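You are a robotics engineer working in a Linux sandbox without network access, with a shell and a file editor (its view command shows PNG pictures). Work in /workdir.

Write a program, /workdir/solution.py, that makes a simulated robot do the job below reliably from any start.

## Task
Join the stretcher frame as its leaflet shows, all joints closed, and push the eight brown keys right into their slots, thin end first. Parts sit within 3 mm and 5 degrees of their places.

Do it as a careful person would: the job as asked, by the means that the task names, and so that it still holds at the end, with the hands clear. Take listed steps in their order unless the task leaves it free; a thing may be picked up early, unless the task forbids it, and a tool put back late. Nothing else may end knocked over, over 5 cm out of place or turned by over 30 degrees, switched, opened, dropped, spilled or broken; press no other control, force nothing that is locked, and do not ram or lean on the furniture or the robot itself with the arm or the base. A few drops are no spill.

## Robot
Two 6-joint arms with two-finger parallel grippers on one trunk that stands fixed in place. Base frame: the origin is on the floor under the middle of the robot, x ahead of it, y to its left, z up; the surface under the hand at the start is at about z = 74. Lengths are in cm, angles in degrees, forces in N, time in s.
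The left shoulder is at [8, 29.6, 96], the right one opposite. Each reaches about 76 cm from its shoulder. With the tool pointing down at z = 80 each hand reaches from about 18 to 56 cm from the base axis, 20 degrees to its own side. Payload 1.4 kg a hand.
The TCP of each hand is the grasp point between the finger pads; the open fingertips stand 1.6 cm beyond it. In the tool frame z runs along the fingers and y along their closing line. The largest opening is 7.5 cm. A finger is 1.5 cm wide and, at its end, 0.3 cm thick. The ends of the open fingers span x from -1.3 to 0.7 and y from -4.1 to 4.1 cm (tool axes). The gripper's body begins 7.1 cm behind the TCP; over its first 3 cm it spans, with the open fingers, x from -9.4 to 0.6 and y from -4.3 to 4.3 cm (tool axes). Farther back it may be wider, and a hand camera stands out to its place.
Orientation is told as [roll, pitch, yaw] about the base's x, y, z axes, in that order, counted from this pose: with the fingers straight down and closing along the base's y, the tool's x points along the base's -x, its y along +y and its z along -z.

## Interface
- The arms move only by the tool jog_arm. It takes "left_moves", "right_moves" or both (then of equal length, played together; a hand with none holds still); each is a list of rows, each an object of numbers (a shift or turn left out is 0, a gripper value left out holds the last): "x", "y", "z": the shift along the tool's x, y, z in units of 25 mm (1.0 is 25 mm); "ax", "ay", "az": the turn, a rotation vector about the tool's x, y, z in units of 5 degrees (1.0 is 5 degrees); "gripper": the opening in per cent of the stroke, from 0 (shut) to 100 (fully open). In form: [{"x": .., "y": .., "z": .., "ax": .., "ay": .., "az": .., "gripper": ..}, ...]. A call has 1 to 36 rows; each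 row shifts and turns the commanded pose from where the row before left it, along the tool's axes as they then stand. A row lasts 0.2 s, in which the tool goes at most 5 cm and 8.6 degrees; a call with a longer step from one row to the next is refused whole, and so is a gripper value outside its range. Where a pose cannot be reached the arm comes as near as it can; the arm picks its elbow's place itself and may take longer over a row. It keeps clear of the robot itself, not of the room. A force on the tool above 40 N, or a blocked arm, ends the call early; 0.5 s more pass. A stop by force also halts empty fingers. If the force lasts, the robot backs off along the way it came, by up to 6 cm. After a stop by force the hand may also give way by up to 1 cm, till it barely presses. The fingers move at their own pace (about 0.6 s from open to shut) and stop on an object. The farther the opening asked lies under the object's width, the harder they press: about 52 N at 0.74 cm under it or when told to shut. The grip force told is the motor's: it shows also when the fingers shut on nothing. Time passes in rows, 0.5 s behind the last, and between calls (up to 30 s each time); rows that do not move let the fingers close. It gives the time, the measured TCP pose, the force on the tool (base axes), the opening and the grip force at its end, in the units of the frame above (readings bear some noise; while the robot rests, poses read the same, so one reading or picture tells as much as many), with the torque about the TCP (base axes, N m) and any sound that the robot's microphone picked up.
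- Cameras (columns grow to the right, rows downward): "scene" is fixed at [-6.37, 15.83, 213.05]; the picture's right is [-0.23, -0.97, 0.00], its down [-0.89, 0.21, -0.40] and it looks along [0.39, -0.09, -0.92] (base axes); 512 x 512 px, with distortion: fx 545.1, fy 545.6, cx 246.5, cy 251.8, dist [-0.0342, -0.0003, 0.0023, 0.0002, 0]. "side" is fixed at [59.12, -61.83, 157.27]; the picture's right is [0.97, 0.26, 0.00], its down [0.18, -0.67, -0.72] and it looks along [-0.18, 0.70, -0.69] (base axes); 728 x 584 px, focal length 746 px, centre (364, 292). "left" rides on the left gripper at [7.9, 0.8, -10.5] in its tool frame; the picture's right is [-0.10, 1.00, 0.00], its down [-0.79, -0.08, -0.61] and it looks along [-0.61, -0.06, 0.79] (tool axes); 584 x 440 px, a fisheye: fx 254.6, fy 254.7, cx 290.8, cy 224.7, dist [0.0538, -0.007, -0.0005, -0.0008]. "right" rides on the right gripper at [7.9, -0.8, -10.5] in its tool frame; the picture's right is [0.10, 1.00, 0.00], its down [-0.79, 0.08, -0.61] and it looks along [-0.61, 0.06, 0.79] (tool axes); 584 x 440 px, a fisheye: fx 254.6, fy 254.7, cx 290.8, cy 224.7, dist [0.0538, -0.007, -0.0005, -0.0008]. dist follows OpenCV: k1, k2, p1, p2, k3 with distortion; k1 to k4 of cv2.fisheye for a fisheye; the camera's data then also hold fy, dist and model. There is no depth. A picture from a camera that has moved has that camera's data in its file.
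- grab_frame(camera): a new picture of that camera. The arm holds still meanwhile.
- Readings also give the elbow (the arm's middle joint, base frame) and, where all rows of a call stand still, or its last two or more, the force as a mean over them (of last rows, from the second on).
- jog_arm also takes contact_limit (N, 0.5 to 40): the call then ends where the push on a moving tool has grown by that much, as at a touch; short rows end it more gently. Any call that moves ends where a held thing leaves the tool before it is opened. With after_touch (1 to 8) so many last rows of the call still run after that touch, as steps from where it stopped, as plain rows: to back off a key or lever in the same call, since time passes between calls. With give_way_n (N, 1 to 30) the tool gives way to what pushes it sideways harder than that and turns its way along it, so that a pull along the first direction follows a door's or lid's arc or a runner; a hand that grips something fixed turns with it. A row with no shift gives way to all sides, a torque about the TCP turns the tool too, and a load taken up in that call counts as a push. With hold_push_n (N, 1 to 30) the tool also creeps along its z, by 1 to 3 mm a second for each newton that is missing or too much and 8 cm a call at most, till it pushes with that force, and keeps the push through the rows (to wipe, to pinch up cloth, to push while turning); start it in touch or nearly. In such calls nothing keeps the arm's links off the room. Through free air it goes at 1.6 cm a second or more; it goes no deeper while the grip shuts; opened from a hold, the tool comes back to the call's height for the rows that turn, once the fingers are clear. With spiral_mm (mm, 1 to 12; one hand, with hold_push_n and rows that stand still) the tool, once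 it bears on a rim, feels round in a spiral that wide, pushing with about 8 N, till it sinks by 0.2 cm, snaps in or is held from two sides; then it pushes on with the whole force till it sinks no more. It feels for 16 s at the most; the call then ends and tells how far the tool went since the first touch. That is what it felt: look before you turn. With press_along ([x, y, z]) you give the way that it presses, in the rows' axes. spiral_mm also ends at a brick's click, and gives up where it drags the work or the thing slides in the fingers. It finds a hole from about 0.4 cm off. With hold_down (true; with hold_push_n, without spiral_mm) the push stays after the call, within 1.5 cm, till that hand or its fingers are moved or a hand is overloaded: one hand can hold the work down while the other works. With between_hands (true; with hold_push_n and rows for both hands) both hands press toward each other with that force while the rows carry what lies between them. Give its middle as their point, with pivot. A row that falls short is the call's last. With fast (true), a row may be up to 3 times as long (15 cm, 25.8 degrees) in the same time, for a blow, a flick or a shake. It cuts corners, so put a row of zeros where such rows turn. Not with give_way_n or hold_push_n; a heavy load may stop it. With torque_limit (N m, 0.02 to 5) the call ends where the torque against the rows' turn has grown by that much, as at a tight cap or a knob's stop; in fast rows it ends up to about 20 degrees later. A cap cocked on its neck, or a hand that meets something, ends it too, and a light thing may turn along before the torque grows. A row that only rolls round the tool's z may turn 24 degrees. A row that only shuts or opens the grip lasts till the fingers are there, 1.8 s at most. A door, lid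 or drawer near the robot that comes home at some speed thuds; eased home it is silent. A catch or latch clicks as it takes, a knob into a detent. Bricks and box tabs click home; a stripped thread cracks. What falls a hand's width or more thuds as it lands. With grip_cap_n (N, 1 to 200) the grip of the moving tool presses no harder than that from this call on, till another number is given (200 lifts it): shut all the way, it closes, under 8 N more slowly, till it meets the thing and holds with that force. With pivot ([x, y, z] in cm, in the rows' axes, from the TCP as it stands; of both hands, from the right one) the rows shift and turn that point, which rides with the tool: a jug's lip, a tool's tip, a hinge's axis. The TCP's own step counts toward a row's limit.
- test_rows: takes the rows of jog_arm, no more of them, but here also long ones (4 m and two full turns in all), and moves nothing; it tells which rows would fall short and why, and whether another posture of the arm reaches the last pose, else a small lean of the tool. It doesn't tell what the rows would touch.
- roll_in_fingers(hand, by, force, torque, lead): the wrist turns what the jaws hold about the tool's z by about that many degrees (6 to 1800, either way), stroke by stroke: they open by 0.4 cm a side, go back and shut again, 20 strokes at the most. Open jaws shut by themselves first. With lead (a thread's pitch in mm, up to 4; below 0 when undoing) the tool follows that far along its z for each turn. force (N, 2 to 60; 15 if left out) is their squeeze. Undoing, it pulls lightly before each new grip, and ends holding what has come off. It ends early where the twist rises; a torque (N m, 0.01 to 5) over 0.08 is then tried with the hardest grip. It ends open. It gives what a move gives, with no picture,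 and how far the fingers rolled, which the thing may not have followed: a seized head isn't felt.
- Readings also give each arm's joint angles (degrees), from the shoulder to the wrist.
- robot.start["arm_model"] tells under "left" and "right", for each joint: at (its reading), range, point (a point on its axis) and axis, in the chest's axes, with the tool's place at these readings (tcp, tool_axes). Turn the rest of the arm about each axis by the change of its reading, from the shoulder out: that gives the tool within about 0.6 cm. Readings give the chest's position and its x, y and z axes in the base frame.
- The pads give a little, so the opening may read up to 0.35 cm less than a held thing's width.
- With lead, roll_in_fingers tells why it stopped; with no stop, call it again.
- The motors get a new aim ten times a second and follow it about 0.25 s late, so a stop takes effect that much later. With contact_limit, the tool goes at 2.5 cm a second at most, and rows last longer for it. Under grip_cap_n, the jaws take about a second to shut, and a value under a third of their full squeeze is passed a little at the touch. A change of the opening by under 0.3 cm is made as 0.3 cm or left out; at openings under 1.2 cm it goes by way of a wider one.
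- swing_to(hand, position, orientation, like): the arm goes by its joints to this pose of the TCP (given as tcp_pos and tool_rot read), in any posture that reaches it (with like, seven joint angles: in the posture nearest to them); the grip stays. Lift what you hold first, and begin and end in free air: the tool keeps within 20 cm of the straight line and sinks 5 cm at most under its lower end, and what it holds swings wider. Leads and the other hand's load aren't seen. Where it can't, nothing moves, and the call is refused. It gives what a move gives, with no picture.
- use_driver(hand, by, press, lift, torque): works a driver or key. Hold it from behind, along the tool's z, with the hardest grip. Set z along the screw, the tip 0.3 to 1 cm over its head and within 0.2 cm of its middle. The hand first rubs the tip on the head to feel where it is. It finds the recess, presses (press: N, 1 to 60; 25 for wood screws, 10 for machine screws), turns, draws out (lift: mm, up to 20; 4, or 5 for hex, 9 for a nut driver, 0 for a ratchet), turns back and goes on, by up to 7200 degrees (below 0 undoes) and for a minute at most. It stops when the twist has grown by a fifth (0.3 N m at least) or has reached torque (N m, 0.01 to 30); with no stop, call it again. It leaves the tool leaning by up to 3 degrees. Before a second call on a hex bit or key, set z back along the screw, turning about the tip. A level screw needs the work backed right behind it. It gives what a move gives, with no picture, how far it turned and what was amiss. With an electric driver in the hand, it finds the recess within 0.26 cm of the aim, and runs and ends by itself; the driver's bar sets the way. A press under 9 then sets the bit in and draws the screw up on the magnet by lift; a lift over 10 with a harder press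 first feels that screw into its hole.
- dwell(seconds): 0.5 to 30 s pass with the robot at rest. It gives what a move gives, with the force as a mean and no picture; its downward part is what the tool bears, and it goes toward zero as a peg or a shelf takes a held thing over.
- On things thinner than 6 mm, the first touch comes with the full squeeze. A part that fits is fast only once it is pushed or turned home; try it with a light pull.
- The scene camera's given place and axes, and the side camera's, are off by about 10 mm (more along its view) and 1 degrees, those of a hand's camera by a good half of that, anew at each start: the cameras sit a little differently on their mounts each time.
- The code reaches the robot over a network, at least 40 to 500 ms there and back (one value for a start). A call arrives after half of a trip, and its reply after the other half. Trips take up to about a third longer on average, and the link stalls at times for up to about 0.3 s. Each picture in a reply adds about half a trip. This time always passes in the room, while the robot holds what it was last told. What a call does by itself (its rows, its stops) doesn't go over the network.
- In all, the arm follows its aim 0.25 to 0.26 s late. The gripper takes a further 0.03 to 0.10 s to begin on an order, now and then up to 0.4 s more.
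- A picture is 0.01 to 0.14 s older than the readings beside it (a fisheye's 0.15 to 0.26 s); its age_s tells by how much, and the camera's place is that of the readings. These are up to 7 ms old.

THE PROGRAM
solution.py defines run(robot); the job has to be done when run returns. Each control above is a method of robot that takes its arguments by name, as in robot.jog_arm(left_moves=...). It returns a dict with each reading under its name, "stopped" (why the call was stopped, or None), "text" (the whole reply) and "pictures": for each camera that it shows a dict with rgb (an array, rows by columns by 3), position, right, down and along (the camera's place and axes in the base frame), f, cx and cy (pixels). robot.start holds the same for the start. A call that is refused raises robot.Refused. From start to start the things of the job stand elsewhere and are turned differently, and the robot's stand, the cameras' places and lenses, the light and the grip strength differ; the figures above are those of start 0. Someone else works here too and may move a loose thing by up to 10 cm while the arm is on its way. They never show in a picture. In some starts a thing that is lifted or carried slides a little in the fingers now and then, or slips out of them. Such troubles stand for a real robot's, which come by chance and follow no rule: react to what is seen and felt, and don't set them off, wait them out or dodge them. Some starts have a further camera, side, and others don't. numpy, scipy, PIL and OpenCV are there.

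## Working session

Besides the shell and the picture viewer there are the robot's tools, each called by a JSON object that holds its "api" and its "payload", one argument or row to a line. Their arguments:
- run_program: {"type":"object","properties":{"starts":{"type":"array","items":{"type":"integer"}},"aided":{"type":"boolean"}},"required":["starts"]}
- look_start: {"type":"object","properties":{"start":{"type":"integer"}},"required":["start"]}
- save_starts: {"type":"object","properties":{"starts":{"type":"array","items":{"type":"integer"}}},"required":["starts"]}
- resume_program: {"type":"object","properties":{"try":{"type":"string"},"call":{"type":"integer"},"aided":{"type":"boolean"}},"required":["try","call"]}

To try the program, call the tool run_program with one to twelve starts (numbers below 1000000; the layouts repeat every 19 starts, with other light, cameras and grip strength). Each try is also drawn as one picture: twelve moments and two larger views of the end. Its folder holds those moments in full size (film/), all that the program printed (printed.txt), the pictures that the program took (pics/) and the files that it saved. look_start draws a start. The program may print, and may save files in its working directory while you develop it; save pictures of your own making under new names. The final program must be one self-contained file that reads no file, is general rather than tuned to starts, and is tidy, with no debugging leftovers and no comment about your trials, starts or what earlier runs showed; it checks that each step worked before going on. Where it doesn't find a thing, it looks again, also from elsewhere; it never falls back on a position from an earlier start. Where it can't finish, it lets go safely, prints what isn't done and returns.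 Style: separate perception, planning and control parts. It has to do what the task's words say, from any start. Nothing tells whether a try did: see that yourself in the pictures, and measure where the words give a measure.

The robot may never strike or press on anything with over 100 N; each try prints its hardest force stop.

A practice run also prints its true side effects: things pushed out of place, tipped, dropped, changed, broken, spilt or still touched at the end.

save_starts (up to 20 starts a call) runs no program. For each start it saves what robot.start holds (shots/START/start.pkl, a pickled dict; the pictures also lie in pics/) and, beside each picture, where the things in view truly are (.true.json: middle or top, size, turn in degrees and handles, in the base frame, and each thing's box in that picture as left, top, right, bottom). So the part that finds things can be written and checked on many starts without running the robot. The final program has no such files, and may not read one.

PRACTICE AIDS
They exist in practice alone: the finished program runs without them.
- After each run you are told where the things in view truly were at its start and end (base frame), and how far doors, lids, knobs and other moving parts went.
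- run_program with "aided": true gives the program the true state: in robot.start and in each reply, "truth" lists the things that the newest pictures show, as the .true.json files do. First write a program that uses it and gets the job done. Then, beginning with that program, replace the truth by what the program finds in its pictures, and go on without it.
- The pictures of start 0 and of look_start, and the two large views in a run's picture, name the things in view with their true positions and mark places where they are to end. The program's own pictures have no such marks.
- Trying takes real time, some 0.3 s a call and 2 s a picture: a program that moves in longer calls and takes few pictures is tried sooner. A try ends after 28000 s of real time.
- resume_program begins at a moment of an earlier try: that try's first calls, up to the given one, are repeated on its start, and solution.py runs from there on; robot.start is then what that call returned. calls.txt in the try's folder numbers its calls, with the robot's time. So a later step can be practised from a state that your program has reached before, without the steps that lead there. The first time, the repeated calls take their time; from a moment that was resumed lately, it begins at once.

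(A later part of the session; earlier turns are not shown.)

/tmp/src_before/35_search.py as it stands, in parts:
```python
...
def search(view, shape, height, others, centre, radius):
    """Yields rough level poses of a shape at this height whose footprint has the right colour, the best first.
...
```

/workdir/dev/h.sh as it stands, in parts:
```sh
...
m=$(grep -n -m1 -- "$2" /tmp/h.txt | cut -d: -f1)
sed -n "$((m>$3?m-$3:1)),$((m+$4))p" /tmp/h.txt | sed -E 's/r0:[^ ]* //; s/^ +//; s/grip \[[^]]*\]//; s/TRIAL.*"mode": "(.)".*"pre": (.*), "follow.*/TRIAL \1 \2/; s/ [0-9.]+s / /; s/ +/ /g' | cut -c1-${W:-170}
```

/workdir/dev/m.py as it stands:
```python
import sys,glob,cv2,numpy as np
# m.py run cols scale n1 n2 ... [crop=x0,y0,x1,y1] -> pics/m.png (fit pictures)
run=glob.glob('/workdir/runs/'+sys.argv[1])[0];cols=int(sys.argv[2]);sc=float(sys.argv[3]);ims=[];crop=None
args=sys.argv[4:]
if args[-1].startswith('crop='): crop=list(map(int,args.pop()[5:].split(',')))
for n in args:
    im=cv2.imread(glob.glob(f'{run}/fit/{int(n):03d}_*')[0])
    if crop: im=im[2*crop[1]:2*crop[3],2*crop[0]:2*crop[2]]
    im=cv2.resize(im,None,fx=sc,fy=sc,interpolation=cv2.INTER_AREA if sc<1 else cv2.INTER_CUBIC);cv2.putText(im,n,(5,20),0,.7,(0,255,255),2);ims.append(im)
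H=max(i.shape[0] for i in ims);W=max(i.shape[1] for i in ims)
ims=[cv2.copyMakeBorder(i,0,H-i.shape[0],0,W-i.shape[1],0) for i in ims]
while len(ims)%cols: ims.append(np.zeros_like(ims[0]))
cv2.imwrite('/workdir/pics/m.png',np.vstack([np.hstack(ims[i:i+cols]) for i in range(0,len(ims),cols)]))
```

```bash
cd /workdir && sed -n '/^def align/,/^def silhouette/p' src/30_edges.py; cat src/35_search.py | sed -n '/^def snapped/,/^def stamp_cue\|^def hole_cue/p'; sed -n '/^class Body/,/^class View/p' src/30_edges.py | head -50; sed -n '/    def update/,/    def observe/p' src/40_world.py
```

```text
def align(view, bodies, group, spread, pivot):
    """Searches widely for the motion of a group of bodies that makes their outline part wood from bench.

    The group is shifted, and turned about the pivot, within the spread. Gives the motion as a pose.
    """
    outline = Outline(view, bodies, 8.0)
    pairs = np.sort(outline.looks, axis=0)
    use = (pairs[0] == BENCH) & (pairs[1] <= BROWN) & np.array([b in group for b in bodies])[outline.body]
    if use.sum() < 12:
        return np.eye(4)
    points = apply(view.pose, outline.points(view, bodies)[use])
    inward = outline.normals[use] * np.where(outline.looks[0, use] == BENCH, 1, -1)[:, None]
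    contrast = view.colours.wood - view.colours.bench
    random = np.random.default_rng(0)
    spread = np.maximum(spread, 1e-4)
    steps, width = np.zeros((1, 6)), spread.copy()
    for count, blur in ((1200, 7), (500, 6), (400, 5), (300, 4), (300, 3), (300, 2.5), (200, 2), (200, 2)):
        blur = blur if view.fisheye else max(blur / 2, 1.5)
        image = cv2.GaussianBlur(contrast, (0, 0), blur)
        drawn = steps[random.integers(len(steps), size=count)] + random.normal(size=(count, 6)) * width
        steps = np.vstack([steps, drawn])
        turns = Rotation.from_rotvec(-steps[:, 3:], degrees=True).as_matrix()
        pixels = view.project((points - pivot) @ turns + pivot + steps[:, None, :3])
        score = (sample(image, pixels + blur * inward) - sample(image, pixels - blur * inward)).mean(1)
        steps = steps[np.argsort(0.003 * ((steps / spread) ** 2).sum(1) - score)[:12]]
        width = width * 0.6
    return pose(pivot + steps[0, :3], rot(steps[0, 3:])) @ pose(-pivot)


def snapped(view, shape, where, others, spread=(0.6, 0.6, 0.002, 0.02, 0.02, 4.0)):
    """A body of this shape, moved from a rough pose onto the picture's edges; merit tells how well it fits."""
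    body, axes = Body(shape, where), both(where[:3, :3])
    scenery = [Body(other.shape, other.pose, other.rides, traced=False) for other in others]
    _, outline = fit(view, [body] + scenery, [body], axes @ spread_of(*spread) @ axes.T,
                     (12, 8, 5, 3, 2) if view.fisheye else (4, 3, 2, 2))
    body.merit = float(np.mean(outline.good / (1 + (outline.error / 0.4) ** 2))) if body.shown else 0.0
    return body


def best_fit(view, shapes, where, others):
    """Like snapped, for the best of several shapes; a bar is taken to lie on its side only if that is plain."""
    bodies = [snapped(view, shape, level(where, rest_height(shape)) if shape.kind in ROLLED else where, others)
              for shape in shapes]
    return max(bodies, key=lambda body: body.merit - 0.08 * (body.shape is not body.shape.kind))


def surface(view, body, points):
    """Where points on a body's surface lie in the picture, and whether each is in plain sight."""
    local = apply(view.local(body), points.reshape(-1, 3))
    distance, _, _ = cast(view, view.bodies, unit(local))
    pixels = view.pixels(local)
    seen = view.inside(pixels) & (np.abs(distance - np.linalg.norm(local, axis=1)) < 0.15)
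    return pixels.reshape(points.shape[:-1] + (2,)), seen.reshape(points.shape[:-1])


def absent(view, body):
    """Whether the place where a body's top should show has plainly not its colour."""
    pixels, seen = surface(view, body, lattice(np.linspace(-0.9, 0.9, 16), (-0.2, 0.2), [1]) * body.shape.core)
    colour = sample(view.colours.key if body.shape is KEY else view.colours.wood, pixels)
    return seen.sum() >= 8 and colour[seen].mean() < 0.6


def hole_cue(view, body):
class Body:
    """A shape at a pose."""

    def __init__(self, shape, where, rides=False, traced=True):
        self.shape, self.pose = shape, where
        self.rides = rides          # the pose is told in the camera's frame
        self.traced = traced        # False: it only hides other things
        self.shown = self.matched = 0

    @property
    def share(self):
        """How much of its outline was found in the last picture."""
        return self.matched / max(self.shown, 1)


class View:
    def update(self, view):
        """Gives a view its camera's pose, how the state moves that, and the bodies, all as now believed."""
        self.carry()
        if view.hand:
            view.pose = view.hand.tool @ view.hand.mount
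            view.rows = self.through_hand(view.hand, view.pose[:3, 3])
        else:
            view.pose, view.rows = self.scene_pose, np.eye(len(self.covariance))[self.scene_state]
        view.bodies = self.things + view.covers

    def first_guess(self, view):
        """The camera's pose, searched for widely if it is only roughly known against the things."""
        loose = [thing for thing in self.things if not (thing.host or thing).holder]
        pivot = view.hand.tool[:3, 3] if view.hand else view.pose[:3, 3]
        sways = []
        for thing in loose:
            rows = (lever(pivot - view.pose[:3, 3]) @ view.rows
                    - lever(pivot - thing.pose[:3, 3]) @ self.dependence(thing))
            sways.append(np.sqrt(np.diag(rows @ self.covariance @ rows.T)))
        sway = np.min(sways, 0) if sways else np.zeros(6)
        if not view.hand or sway.max() < 0.5:
            return view.pose
        return inverse(align(view, view.bodies, loose, 1.3 * sway, pivot)) @ view.pose

    def observe(self, view, things, wary=True):
```

```bash
cd /workdir && python3 - <<'EOF'
import re,glob,numpy as np
from scipy.spatial.transform import Rotation as Ro
def pin(l):
    p=re.search(r'grip \[([^|]*)\|([^\]]*)\]',l);t=np.array(list(map(float,p.group(1).split())));e=list(map(float,p.group(2).split()))
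    q=Ro.from_euler('xyz',e,degrees=True).as_matrix().T@(np.array([.1,0,1.6])-t)
    e=re.search(r'held \S+ \[[^|]*\|([^\]]*)\]',l).group(1).split()
    return f'{q.round(2)} pitch {e[1]}'
for f in sorted(glob.glob('runs/034_start*/log.txt')):
    first=None;last=None;tr=[]
    for l in open(f):
        if l.startswith('  take k'): first=None;tr=[]
        if 'held k' in l:
            last=l
            if first is None: first=l
        if l.startswith('TRIAL'):
            import json;d=json.loads(l[6:]);tr.append(d['mode']+('+' if d['post'][0]>.22 else '-')+'f'*d['follow'])
        if l.startswith('XSTOP shifted') or 'has shifted' in l: print(f[9:-8],l[:13].strip(),pin(first),'->',pin(last),*tr)
EOF
```

```text
start1 XSTOP shifted [-2.02  0.    0.02] pitch -1.3 -> [-1.99 -0.   -0.02] pitch -5.4 X+ L+
start1 XSTOP shifted [-1.91  0.02 -0.04] pitch -0.9 -> [-1.83 -0.   -0.06] pitch -4.5 F- G+f X-
start1 XSTOP shifted [-2.12 -0.01 -0.05] pitch -1.4 -> [-2.08 -0.04 -0.13] pitch -6.1 L- X+
start1 XSTOP shifted [-2.08  0.02 -0.07] pitch -1.5 -> [-2.03 -0.01 -0.11] pitch -6.8 G+ X+
start10 XSTOP shifted [-2.07  0.   -0.05] pitch 0.3 -> [-2.05 -0.02 -0.08] pitch -10.4 L- G+f F- X+ F-
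start10 XSTOP shifted [-2.12 -0.   -0.09] pitch -1.8 -> [-2.11 -0.   -0.13] pitch -5.8 G+
start10 XSTOP shifted [-1.93  0.02  0.01] pitch 0.2 -> [-2.1   0.    0.35] pitch 5.8 F- G+ L- X+f X+ G+ F+f
start13 XSTOP shifted [-2.05  0.    0.02] pitch 0.7 -> [-1.97  0.    0.  ] pitch -7.7 L+ G+f F-
start13 XSTOP shifted [-2.14  0.01 -0.13] pitch -0.3 -> [-2.    0.02 -0.07] pitch 4.5 L- G+f F- X+ G+
start13 XSTOP shifted [-1.9   0.01 -0.18] pitch 0.1 -> [-1.76  0.    0.21] pitch 8.2 L- G+ X+ F+f
start13 SETBACK 1074 [-1.97  0.01 -0.11] pitch -0.4 -> [-1.33  0.17 -0.37] pitch -23.7
start16 XSTOP shifted [-2.02  0.01 -0.03] pitch 0.2 -> [-2.02  0.04 -0.03] pitch -5.2 L+
start3 XSTOP shifted [-1.96  0.01 -0.09] pitch 0.6 -> [-1.9   0.01 -0.07] pitch 5.0 X+
start3 XSTOP shifted [-1.95  0.01 -0.  ] pitch 0.4 -> [-1.74  0.09  0.3 ] pitch -0.1 G+f F+f
start3 SETBACK 753 t [-1.95  0.01 -0.  ] pitch 0.4 -> [-1.67  0.1   0.41] pitch -0.3 G+f F+f
start6 XSTOP shifted [-1.9  -0.03 -0.01] pitch 0.2 -> [-1.64 -0.14  0.03] pitch -4.5 G+ X- L- F- L- X-
start6 XSTOP shifted [-2.02 -0.02 -0.02] pitch 0.2 -> [-1.55 -0.03  0.08] pitch -4.5 L- X- G- F- F- L-
start6 SETBACK 1010 [-2.02 -0.02 -0.02] pitch 0.2 -> [-1.5  -0.06  0.16] pitch 0.0 L- X- G- F- F- L-
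start6 XSTOP shifted [-2.01 -0.   -0.02] pitch -0.4 -> [-1.85 -0.05  0.01] pitch -4.8 X-
start9 XSTOP shifted [-1.96  0.02 -0.06] pitch 1.5 -> [-1.9  -0.01 -0.15] pitch -8.0 X+f F- L+ G+
start9 SETBACK 1075 [-2.05  0.   -0.05] pitch -0.8 -> [-1.58 -0.05  0.18] pitch 1.4 L+ G- F+ X+f G+ X- F+f L-
start9 XSTOP shifted [-2.09 -0.01 -0.  ] pitch -1.7 -> [-2.   -0.04 -0.13] pitch -5.6 F- G+ X+ L- G+f
start9 XSTOP shifted [-2.06 -0.02 -0.06] pitch -2.0 -> [-1.87 -0.   -0.12] pitch -5.8 L+ X+f F+f
```

```bash
cd /workdir && grep -n "STEP\|SETBACK\|^  squeeze\|^  enter\|END" runs/034_start6/log.txt | tail -32 | cut -c1-190 | sed -E 's/s[0-9]\[[^]]*\] //g; s/b[0-9]\[[^]]*\] //'
```

```text
1046:STEP 747 t=1175.8 L1[-0.07  0.14 -0.19] keys 2.41 2.38 2.41 2.40
1201:  enter left slot(s3,3.2)
1247:STEP 874 t=1410.3 L1[ 0.5   0.31 -0.08] keys 2.41 2.45 2.56 2.40 2.27
1273:STEP 894 t=1443.6 L1[0.5  0.33 0.04] keys 2.41 2.45 2.57 2.40 2.27
1430:  enter left slot(s3,-3.2)
1457:SETBACK 1010 the key has shifted in the fingers ['<genexpr>', 'key_up', 'g', 'bring', '<lambda>', 'enter', 'g', 'enter']
1481:STEP 1022 t=1675.5 L1[-0.47  0.47 -0.06] keys 2.41 2.70 2.37 2.40 2.27
1500:  enter left slot(s3,-3.2)
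1529:STEP 1055 t=1733.8 L1[-0.45  0.51 -0.37] keys 2.41 2.50 2.37 2.40 2.27 1.65
1530:  squeeze slot(s3,-3.2) k11[39.25 7.99 75.69|0.0 -0.4 -97.5] left hold(at0.4 flip0 p0 sk0) c0.3
1546:STEP 1070 t=1759.3 L1[-0.36  0.56 -0.45] keys 2.41 2.49 2.38 2.40 2.27 2.40
1579:STEP 1097 t=1797.8 L1[-0.33  0.56 -0.4 ] keys 2.41 2.49 2.38 2.40 2.27 2.40
1631:  enter left slot(s5,3.2)
1710:SETBACK 1181 a key does not go in ['<genexpr>', 'key_up', 'g', 'bring', '<lambda>', 'enter', 'g', 'enter']
1734:STEP 1193 t=1965.3 L1[ 0.67  0.6  -0.18] keys 2.45 2.49 2.38 2.35 2.27 2.41
1753:  enter left slot(s5,3.2)
1777:STEP 1222 t=2010.8 L1[0.51 0.58 0.08] keys 2.43 2.48 2.38 2.08 2.27 2.41 1.76
1778:  squeeze slot(L1,-13.2) k9[36.43 39.01 75.67|-0.0 -1.7 177.1] left hold(at0.4 flip0 p0 sk0) c0.0
1793:STEP 1236 t=2037.8 L1[0.3  0.49 0.64] keys 2.43 2.48 2.38 2.39 2.27 2.41 1.77
1794:  squeeze slot(s5,3.2) k12[40.12 41.70 75.70|0.3 -1.2 93.5] left hold(at0.4 flip0 p0 sk0) c0.3
1810:STEP 1251 t=2063.1 L1[0.41 0.44 0.78] keys 2.42 2.48 2.38 2.41 2.27 2.41 2.42
1838:STEP 1273 t=2097.0 L1[0.42 0.37 0.73] keys 2.42 2.48 2.38 2.41 2.27 2.41 2.42
2047:  enter left slot(s5,-3.2)
2075:STEP 1422 t=2377.4 L1[-0.09  0.43  0.9 ] keys 2.23 2.48 2.38 2.40 2.27 2.41 2.43 1.62
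2076:  squeeze slot(S2,13.2) k6[50.06 38.62 75.69|1.3 -1.9 -1.9] left hold(at0.4 flip0 p0 sk0) c0.0
2090:STEP 1435 t=2404.1 L1[-0.07  0.51  0.72] keys 2.39 2.48 2.38 2.40 2.27 2.41 2.43 1.59
2091:  squeeze slot(s5,-3.2) k13[45.97 41.52 75.69|0.0 -1.6 81.5] left hold(at0.4 flip0 p0 sk0) c0.5
2107:STEP 1450 t=2429.4 L1[0.09 0.44 0.88] keys 2.39 2.48 2.38 2.39 2.27 2.41 2.42 2.42
2115:STEP 1454 t=2438.4 L1[0.08 0.48 0.76] keys 2.40 2.48 2.38 2.39 2.27 2.40 2.42 2.43
2142:STEP 1474 t=2467.2 L1[0.02 0.16 0.  ] keys 2.40 2.48 2.37 2.39 2.27 2.40 2.42 2.43
2150:STEP 1478 t=2476.1 L1[-0.09  0.17  0.08] keys 2.40 2.47 2.38 2.39 2.27 2.41 2.42 2.43
2153:END 1479 L1[-0.09  0.17  0.08] keys 2.40 2.47 2.38 2.39 2.27 2.41 2.42 2.43 3055s cpu 183
```

```bash
cd /workdir && grep -n "STEP\|SETBACK\|^  squeeze\|^  enter\|END\|^ bring" runs/034_start10/log.txt | tail -36 | cut -c1-190 | sed -E 's/s[0-9]\[[^]]*\] //g; s/b[0-9]\[[^]]*\] //'
```

```text
1856:STEP 1298 t=2432.7 L2[-0.19  0.37 -0.06] keys 2.62 2.72 2.37 2.37 2.41 2.39
1885:STEP 1306 t=2455.0 L2[-0.21  0.36 -0.  ] keys 2.62 2.72 2.37 2.37 2.41 2.39
1913:STEP 1313 t=2476.7 L2[-0.2   0.36 -0.11] keys 2.29 2.72 2.37 2.37 2.41 2.39
1917:STEP 1315 t=2480.8 L2[-0.19  0.35 -0.12] keys 2.29 2.71 2.37 2.37 2.41 2.39
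1918: bring k13[45.08 34.85 74.25|-0.0 -0.0 65.6]
1922:SETBACK 1317 the part has moved ['<genexpr>', 'key_up', 'g', 'bring', 'g', 'take', 'hover']
1925:STEP 1319 t=2490.2 L2[-0.15  0.43 -0.17] keys 2.30 2.71 2.37 2.37 2.41 2.39
1929:STEP 1321 t=2499.3 L2[-0.16  0.44 -0.2 ] keys 2.30 2.72 2.37 2.37 2.41 2.39
1930: bring k13[44.46 35.13 74.25|-0.0 0.0 83.8]
1951:  enter left slot(s4,3.2)
2000:STEP 1368 t=2593.8 L2[-0.18  0.43 -0.15] keys 2.30 2.72 2.37 2.36 2.41 2.39
2004:STEP 1370 t=2599.1 L2[-0.2   0.39 -0.03] keys 2.30 2.71 2.37 2.36 2.41 2.39
2008:STEP 1372 t=2604.0 L2[-0.2   0.38 -0.02] keys 2.30 2.71 2.37 2.36 2.41 2.39
2009: bring k13[41.74 34.83 74.25|-0.0 -0.0 73.3]
2013:STEP 1374 t=2612.8 L2[-0.21  0.38 -0.02] keys 2.30 2.71 2.37 2.36 2.41 2.39
2014: bring k13[41.54 34.85 74.25|-0.0 0.0 78.6]
2018:SETBACK 1376 the part has moved ['<genexpr>', 'key_up', 'g', 'bring', 'g', 'drag', 'hover']
2019:STEP 1376 t=2620.2 L2[-0.21  0.38 -0.04] keys 2.30 2.71 2.37 2.36 2.41 2.39
2023:STEP 1378 t=2624.4 L2[-0.21  0.38 -0.05] keys 2.31 2.71 2.37 2.36 2.41 2.39
2027:STEP 1380 t=2630.0 L2[-0.21  0.38 -0.04] keys 2.31 2.71 2.37 2.36 2.41 2.39
2028: bring k13[41.75 34.84 74.25|-0.0 -0.0 72.8]
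2032:STEP 1382 t=2638.1 L2[-0.2   0.38 -0.07] keys 2.31 2.71 2.37 2.36 2.41 2.39
2033: bring k12[49.91 -21.34 75.87|-0.0 0.0 -90.7]
2061:STEP 1405 t=2676.9 L2[-0.19  0.37 -0.15] keys 2.31 2.71 2.37 2.36 2.41 2.39
2062: bring k12[27.80 -5.62 74.25|0.0 -0.0 -90.0]
2260:  enter left slot(s4,-3.2)
2309:STEP 1564 t=3014.2 L2[-0.52  0.57 -0.02] keys 2.30 2.71 2.37 2.36 2.41 2.39 1.52
2310:  squeeze slot(s4,-3.2) k12[46.73 35.32 75.69|0.1 -0.8 80.5] left hold(at0.4 flip0 p0 sk0) c2.0
2323:STEP 1576 t=3039.6 L2[-0.41  0.55  0.26] keys 2.30 2.71 2.37 2.36 2.41 2.39 2.40
2332:STEP 1581 t=3057.8 L2[-0.45  0.53  0.27] keys 2.30 2.37 2.37 2.36 2.41 2.19 2.41
2333:  squeeze slot(s3,-3.2) k11[38.03 3.18 75.65|-0.6 -1.0 -94.9] left hold(at0.4 flip0 p0 sk0) c0.3
2348:STEP 1595 t=3093.8 L2[-0.4   0.56  0.22] keys 2.30 2.37 2.36 2.36 2.41 2.41 2.41
2356:STEP 1599 t=3107.1 L2[-0.4   0.61  0.19] keys 2.30 2.39 2.37 2.36 2.30 2.43 2.42
2385:STEP 1621 t=3139.0 L2[ 0.08  0.19 -0.11] keys 2.30 2.39 2.37 2.36 2.30 2.43 2.42
2394:STEP 1626 t=3154.2 L2[0.02 0.08 0.07] keys 2.30 2.39 2.37 2.36 2.28 2.43 2.42
2397:END 1627 L2[0.02 0.08 0.07] keys 2.30 2.39 2.37 2.36 2.28 2.43 2.42 3497s cpu 217
```

```bash
cd /workdir && sed -n '1195,1250p' runs/034_start6/log.txt | grep -v "aim\|seek" | sed -E 's/r0:[^ ]* //; s/^ +//; s/ [0-9.]+s / /; s/ +/ /g; s/F=.*w=/w=/' | cut -c1-190; python3 dev/m.py 034_start6 4 0.4 858 861 863 866 869 871 874 1478 2>&1 | tail -1; ls runs/034_start6/fit | awk -F_ '$1>850 && $1<880' | tr '\n' ' '
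```

```text
look 843 left L1:162/178 S2:156/168 s3:168/168 b4:5/6 s5:51/59! k6:3/8! k8:27/37 k9:3/6!
held k8 [45.25 11.13 75.53|-0.7 -4.2 -80.6] grip [1.72 -0.22 1.55|-180.0 3.4 -3.2] T[45.4, 11.9, 76.4] -172.0 tip [-0.6 -0.2 0.01] open 0.48
#844 l n=6 t=1360.8 p=[44.93, 13.38, 76.77] r=[1.0, 0.3, 93.7] w=1.67 g=23.8 
look 845 left L1:160/178 S2:159/168 s3:168/168 b4:5/6! s5:51/59! k6:3/8! k7:21/36 k8:28/38 k9:3/6!
held k8 [45.16 11.15 75.53|-0.8 -4.5 -80.8] grip [1.73 -0.23 1.52|179.9 3.8 -3.2] T[45.3, 12.0, 76.3] -172.0 tip [-0.61 -0.3 0.03] open 0.48
XSTOP shifted
enter left slot(s3,3.2)
#846 l n=5 t=1362.9 p=[45.82, 13.72, 77.2] r=[0.5, -3.4, 89.0] w=1.67 g=23.9 
#847 l n=1 t=1363.7 p=[45.59, 13.91, 76.99] r=[0.8, -3.4, 89.0] w=1.67 g=24.0 
#848 l n=1 t=1364.6 p=[45.58, 14.04, 76.99] r=[0.6, -4.5, 88.3] w=1.67 g=24.1 
#849 l n=6 t=1366.4 p=[45.61, 14.04, 76.99] r=[0.5, -4.6, 88.2] w=1.73 g=5.8 
look 850 left L1:184/205 S2:154/165 s3:168/168 b4:16/16 s5:51/59! k6:3/8! k7:15/30! k8:28/40 k9:3/6!
held k8 [45.79 12.02 75.59|0.2 0.8 -85.9] grip [1.71 -0.23 1.56|179.8 3.1 -3.4] T[45.9, 12.7, 76.4] -178.0 tip [-1.43 0.07 -0.15] open 0.48
#851 l n=12 t=1370.1 p=[45.41, 12.98, 77.17] r=[0.5, -4.6, 87.9] w=1.73 g=5.9 
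#852 l n=6 t=1372.0 p=[45.41, 12.96, 77.08] r=[0.5, -4.6, 88.0] w=1.73 g=6.3 
look 853 left L1:188/210 S2:147/161 s3:237/239 b4:7/7 s5:51/59! k6:3/8! k8:26/31 k9:3/6!
held k8 [45.56 10.93 75.67|0.1 0.9 -86.2] grip [1.70 -0.23 1.57|179.8 3.1 -3.4] T[45.6, 11.6, 76.5] -178.0 tip [-0.29 -0.13 -0.07] open 0.48
#854 l n=2 t=1373.7 p=[45.49, 12.94, 77.15] r=[0.4, -4.6, 88.0] w=1.73 g=5.4 
advance left slot(s3,3.2) [-0.05 -1. -0. ] 0.32 6
#855 l n=27 t=1379.8 p=[45.43, 12.47, 77.14] r=[0.6, -5.7, 88.1] w=1.75 g=6.2 
look 856 left L1:180/203 S2:152/169 s3:238/238 b4:9/9 s5:51/59! k6:3/8! k8:31/36 k9:3/6!
held k8 [45.60 10.48 75.69|0.1 1.8 -85.8] grip [1.69 -0.24 1.57|179.7 3.4 -3.6] T[45.7, 11.4, 76.7] -178.0 tip [-0.03 -0.03 -0.09] open 0.51
draw_out left slot(s3,3.2)
#857 l n=1 t=1381.1 p=[45.38, 12.51, 77.11] r=[0.6, -5.7, 88.1] w=1.75 g=6.4 
#858 l n=10 t=1383.9 p=[45.2, 13.34, 77.1] r=[0.7, -5.2, 88.3] w=1.75 g=6.1 
look 859 left L1:190/211 S2:142/152 s3:238/238 b4:8/8 s5:51/59! k6:3/8! k8:33/43 k9:3/6!
held k8 [45.28 11.13 75.59|-0.2 1.5 -85.7] grip [1.67 -0.25 1.59|179.6 3.2 -3.8] T[45.4, 12.0, 76.6] -178.0 tip [-0.63 -0.37 -0.18] open 0.49
#860 l n=10 t=1387.2 p=[45.56, 12.97, 77.32] r=[0.3, -5.0, 88.1] w=1.75 g=6.4 
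#861 l n=6 t=1389.1 p=[45.54, 13.04, 77.17] r=[0.4, -5.0, 88.1] w=1.75 g=6.0 
look 862 left L1:184/214 S2:143/154 s3:235/239 b4:9/9 s5:51/59! k6:3/8! k8:30/42 k9:3/6!
held k8 [45.71 10.96 75.69|0.1 1.4 -85.6] grip [1.65 -0.25 1.62|179.5 3.1 -4.0] T[45.8, 11.8, 76.8] -178.0 tip [-0.49 0.07 -0.07] open 0.49
#863 l n=10 t=1392.2 p=[45.28, 12.87, 77.03] r=[0.5, -5.1, 87.9] w=1.75 g=6.4 
#864 l n=6 t=1394.0 p=[45.29, 12.83, 76.98] r=[0.5, -5.0, 87.9] w=1.75 g=6.5 
look 865 left L1:186/211 S2:158/172 s3:238/239 b4:7/7 s5:51/59! k6:3/8! k8:32/40 k9:3/6!
held k8 [45.49 10.85 75.49|-0.1 1.5 -85.6] grip [1.64 -0.26 1.63|179.4 3.1 -4.1] T[45.5, 11.7, 76.6] -178.0 tip [-0.35 -0.15 -0.28] open 0.48
#866 l n=1 t=1395.4 p=[45.35, 12.79, 77.02] r=[0.4, -5.0, 87.9] w=1.75 g=6.2 
advance left slot(s3,3.2) [-0.05 -1. 0. ] 0.32 6
#867 l n=27 t=1401.4 p=[45.29, 11.79, 77.15] r=[0.3, -5.0, 87.9] w=1.75 g=6.6 
look 868 left L1:171/185 S2:144/156 s3:232/238 b4:6/6 s5:51/59! k6:3/8! k8:28/29 k9:3/6!
held k8 [45.51 9.83 75.70|0.2 1.0 -85.5] grip [1.63 -0.29 1.60|179.6 3.6 -4.3] T[45.6, 10.7, 76.9] -179.0 tip [ 0.68 -0.04 -0.05] open 0.48
advance left slot(s3,3.2) [ 0.07 -1.06 0. ] 0.18 5
#869 l n=16 t=1405.8 p=[45.49, 10.69, 77.19] r=[0.1, -4.9, 87.9] w=1.75 g=6.6 
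look 870 left L1:161/168 S2:125/134 s3:223/237 b4:6/6 s5:51/59! k6:3/8! k8:14/20 k9:3/6!
held k8 [45.76 8.35 76.17|0.3 1.8 -85.2] grip [1.99 -0.34 1.14|179.5 2.6 -4.6] T[45.8, 9.8, 77.2] -179.0 tip [2.15 0.32 0.39] open 0.49
#871 l n=1 t=1407.4 p=[45.47, 10.68, 77.22] r=[0.1, -4.9, 87.9] w=1.75 g=6.9 
#872 l n=2 t=1408.7 p=[45.49, 10.57, 77.29] r=[0.2, -4.8, 87.8] w=2.36 g=0.0 
#873 l n=5 t=1410.3 p=[45.45, 10.37, 80.2] r=[0.2, -4.8, 87.6] w=2.36 g=0.1 
look 874 left L1:147/161 S2:120/130 s3:229/234 b4:26/27 s5:51/59! k6:3/8! k8:1/20! k9:3/6! k10:10/17
STEP 874 t=1410.3 s3[ 0.24 0.22 -1.82] s5[ 0.58 -0.1 -0.41] b4[ 0.34 0.05 -1.74] L1[ 0.5 0.31 -0.08] keys 2.41 2.45 2.56 2.40 2.27
bring k11[47.82 -17.73 75.87|0.0 0.0 -70.1]
take k11[47.82 -17.73 75.87|0.0 0.0 -70.1] right hold(at-1.9 flip0 p0 sk0)
#875 l n=22 t=1416.2 p=[17.75, 52.52, 96.88] r=[0.6, 2.0, -2.2] w=2.36 g=0.1 
IndexError: list index out of range
853_left.jpg 856_left.jpg 859_left.jpg 862_left.jpg 865_left.jpg 868_left.jpg 870_left.jpg 874_left.jpg 877_right.jpg 879_right.jpg 
```

```bash
cd /workdir && grep "held k8" runs/034_start6/log.txt | sed -E 's/ +/ /g; s/open.*//' | head -14 | cut -c1-170; ls runs/034_start6/fit | awk -F_ '$1>752 && $1<850' | tr '\n' ' '; python3 dev/m.py 034_start6 4 0.9 775 843 868 874 crop=180,100,400,330
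```

```text
 held k8 [52.95 -15.67 77.04|-0.2 1.3 -69.3] grip [2.06 -0.01 1.21|-179.9 -1.2 -0.6] T[53.4, -15.0, 77.3] -159.0
 held k8 [37.06 -4.72 75.60|0.4 -1.2 -149.7] grip [2.03 -0.01 1.19|-180.0 -0.4 -0.7] T[37.4, -4.1, 75.7] 121.0
 held k8 [36.79 -4.39 75.59|0.8 0.2 -151.8] grip [2.00 -0.08 1.59|-179.4 -0.1 -1.6] T[37.2, -3.8, 75.7] 119.0
 held k8 [45.55 12.74 80.62|0.5 1.0 -83.9] grip [2.01 -0.09 1.65|-179.2 -1.2 -1.5] T[45.8, 13.3, 80.7] -174.0
 held k8 [45.76 13.19 75.66|0.1 -0.6 -82.2] grip [1.96 -0.10 1.67|-179.1 -0.5 -1.6] T[46.0, 13.7, 75.8] -172.0 tip [-1.3 0.03 -0.01] 
 held k8 [45.75 12.19 75.49|0.1 -0.4 -82.2] grip [1.96 -0.10 1.68|-179.1 -0.6 -1.6] T[46.0, 12.7, 75.7] -172.0 tip [-0.3 0.03 -0.19] 
 held k8 [45.67 11.49 75.60|-0.1 -0.1 -82.2] grip [1.96 -0.10 1.69|-179.2 -0.7 -1.5] T[46.0, 12.0, 75.8] -172.0 tip [ 0.34 -0.04 -0.09] 
 held k8 [45.34 12.67 75.51|0.1 -0.5 -82.1] grip [1.95 -0.11 1.69|-179.1 -0.3 -1.7] T[45.6, 13.2, 75.7] -172.0 tip [-0.81 -0.32 -0.17] 
 held k8 [45.51 12.60 75.62|0.1 -0.6 -81.8] grip [1.93 -0.12 1.72|-179.1 -0.5 -1.9] T[45.7, 13.1, 75.9] -172.0 tip [-0.73 -0.13 -0.05] 
 held k8 [45.63 12.34 75.81|0.2 -0.7 -82.0] grip [1.93 -0.12 1.72|-179.2 -0.5 -1.8] T[45.9, 12.8, 76.0] -172.0 tip [-0.46 -0.01 0.15] 
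 held k8 [45.41 11.76 75.73|-0.0 1.6 -81.7] grip [1.88 -0.12 1.73|-179.2 -1.5 -1.8] T[45.6, 12.4, 76.0] -171.0 tip [-0.18 -0.22 -0.04] 
 held k8 [45.02 12.32 75.73|-0.2 0.2 -81.8] grip [1.85 -0.13 1.73|-179.3 -0.8 -1.9] T[45.2, 12.9, 76.1] -172.0 tip [-0.69 -0.63 0.02] 
 held k8 [45.03 12.33 75.76|-0.2 -0.3 -81.9] grip [1.86 -0.12 1.71|-179.3 -0.2 -1.8] T[45.2, 12.9, 76.1] -172.0 tip [-0.69 -0.62 0.07] 
 held k8 [45.98 11.93 76.04|0.2 -1.0 -81.9] grip [1.86 -0.12 1.70|-179.2 -0.1 -1.8] T[46.2, 12.5, 76.4] -172.0 tip [-0.3 0.35 0.39] 
753_left.jpg 754_left.jpg 758_left.jpg 760_left.jpg 765_left.jpg 768_left.jpg 771_left.jpg 774_left.jpg 776_left.jpg 779_left.jpg 783_left.jpg 786_left.jpg 788_left.jpg 791_left.jpg 794_left.jpg 797_left.jpg 800_left.jpg 802_left.jpg 805_left.jpg 808_left.jpg 811_left.jpg 814_left.jpg 816_left.jpg 819_left.jpg 822_left.jpg 825_left.jpg 828_left.jpg 830_left.jpg 833_left.jpg 836_left.jpg 840_left.jpg 843_left.jpg 845_left.jpg Traceback (most recent call last):
  File "/workdir/dev/m.py", line 7, in <module>
    im=cv2.imread(glob.glob(f'{run}/fit/{int(n):03d}_*')[0])
                  ~~~~~~~~~~~~~~~~~~~~~~~~~~~~~~~~~~~~~~^^^
IndexError: list index out of range
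```

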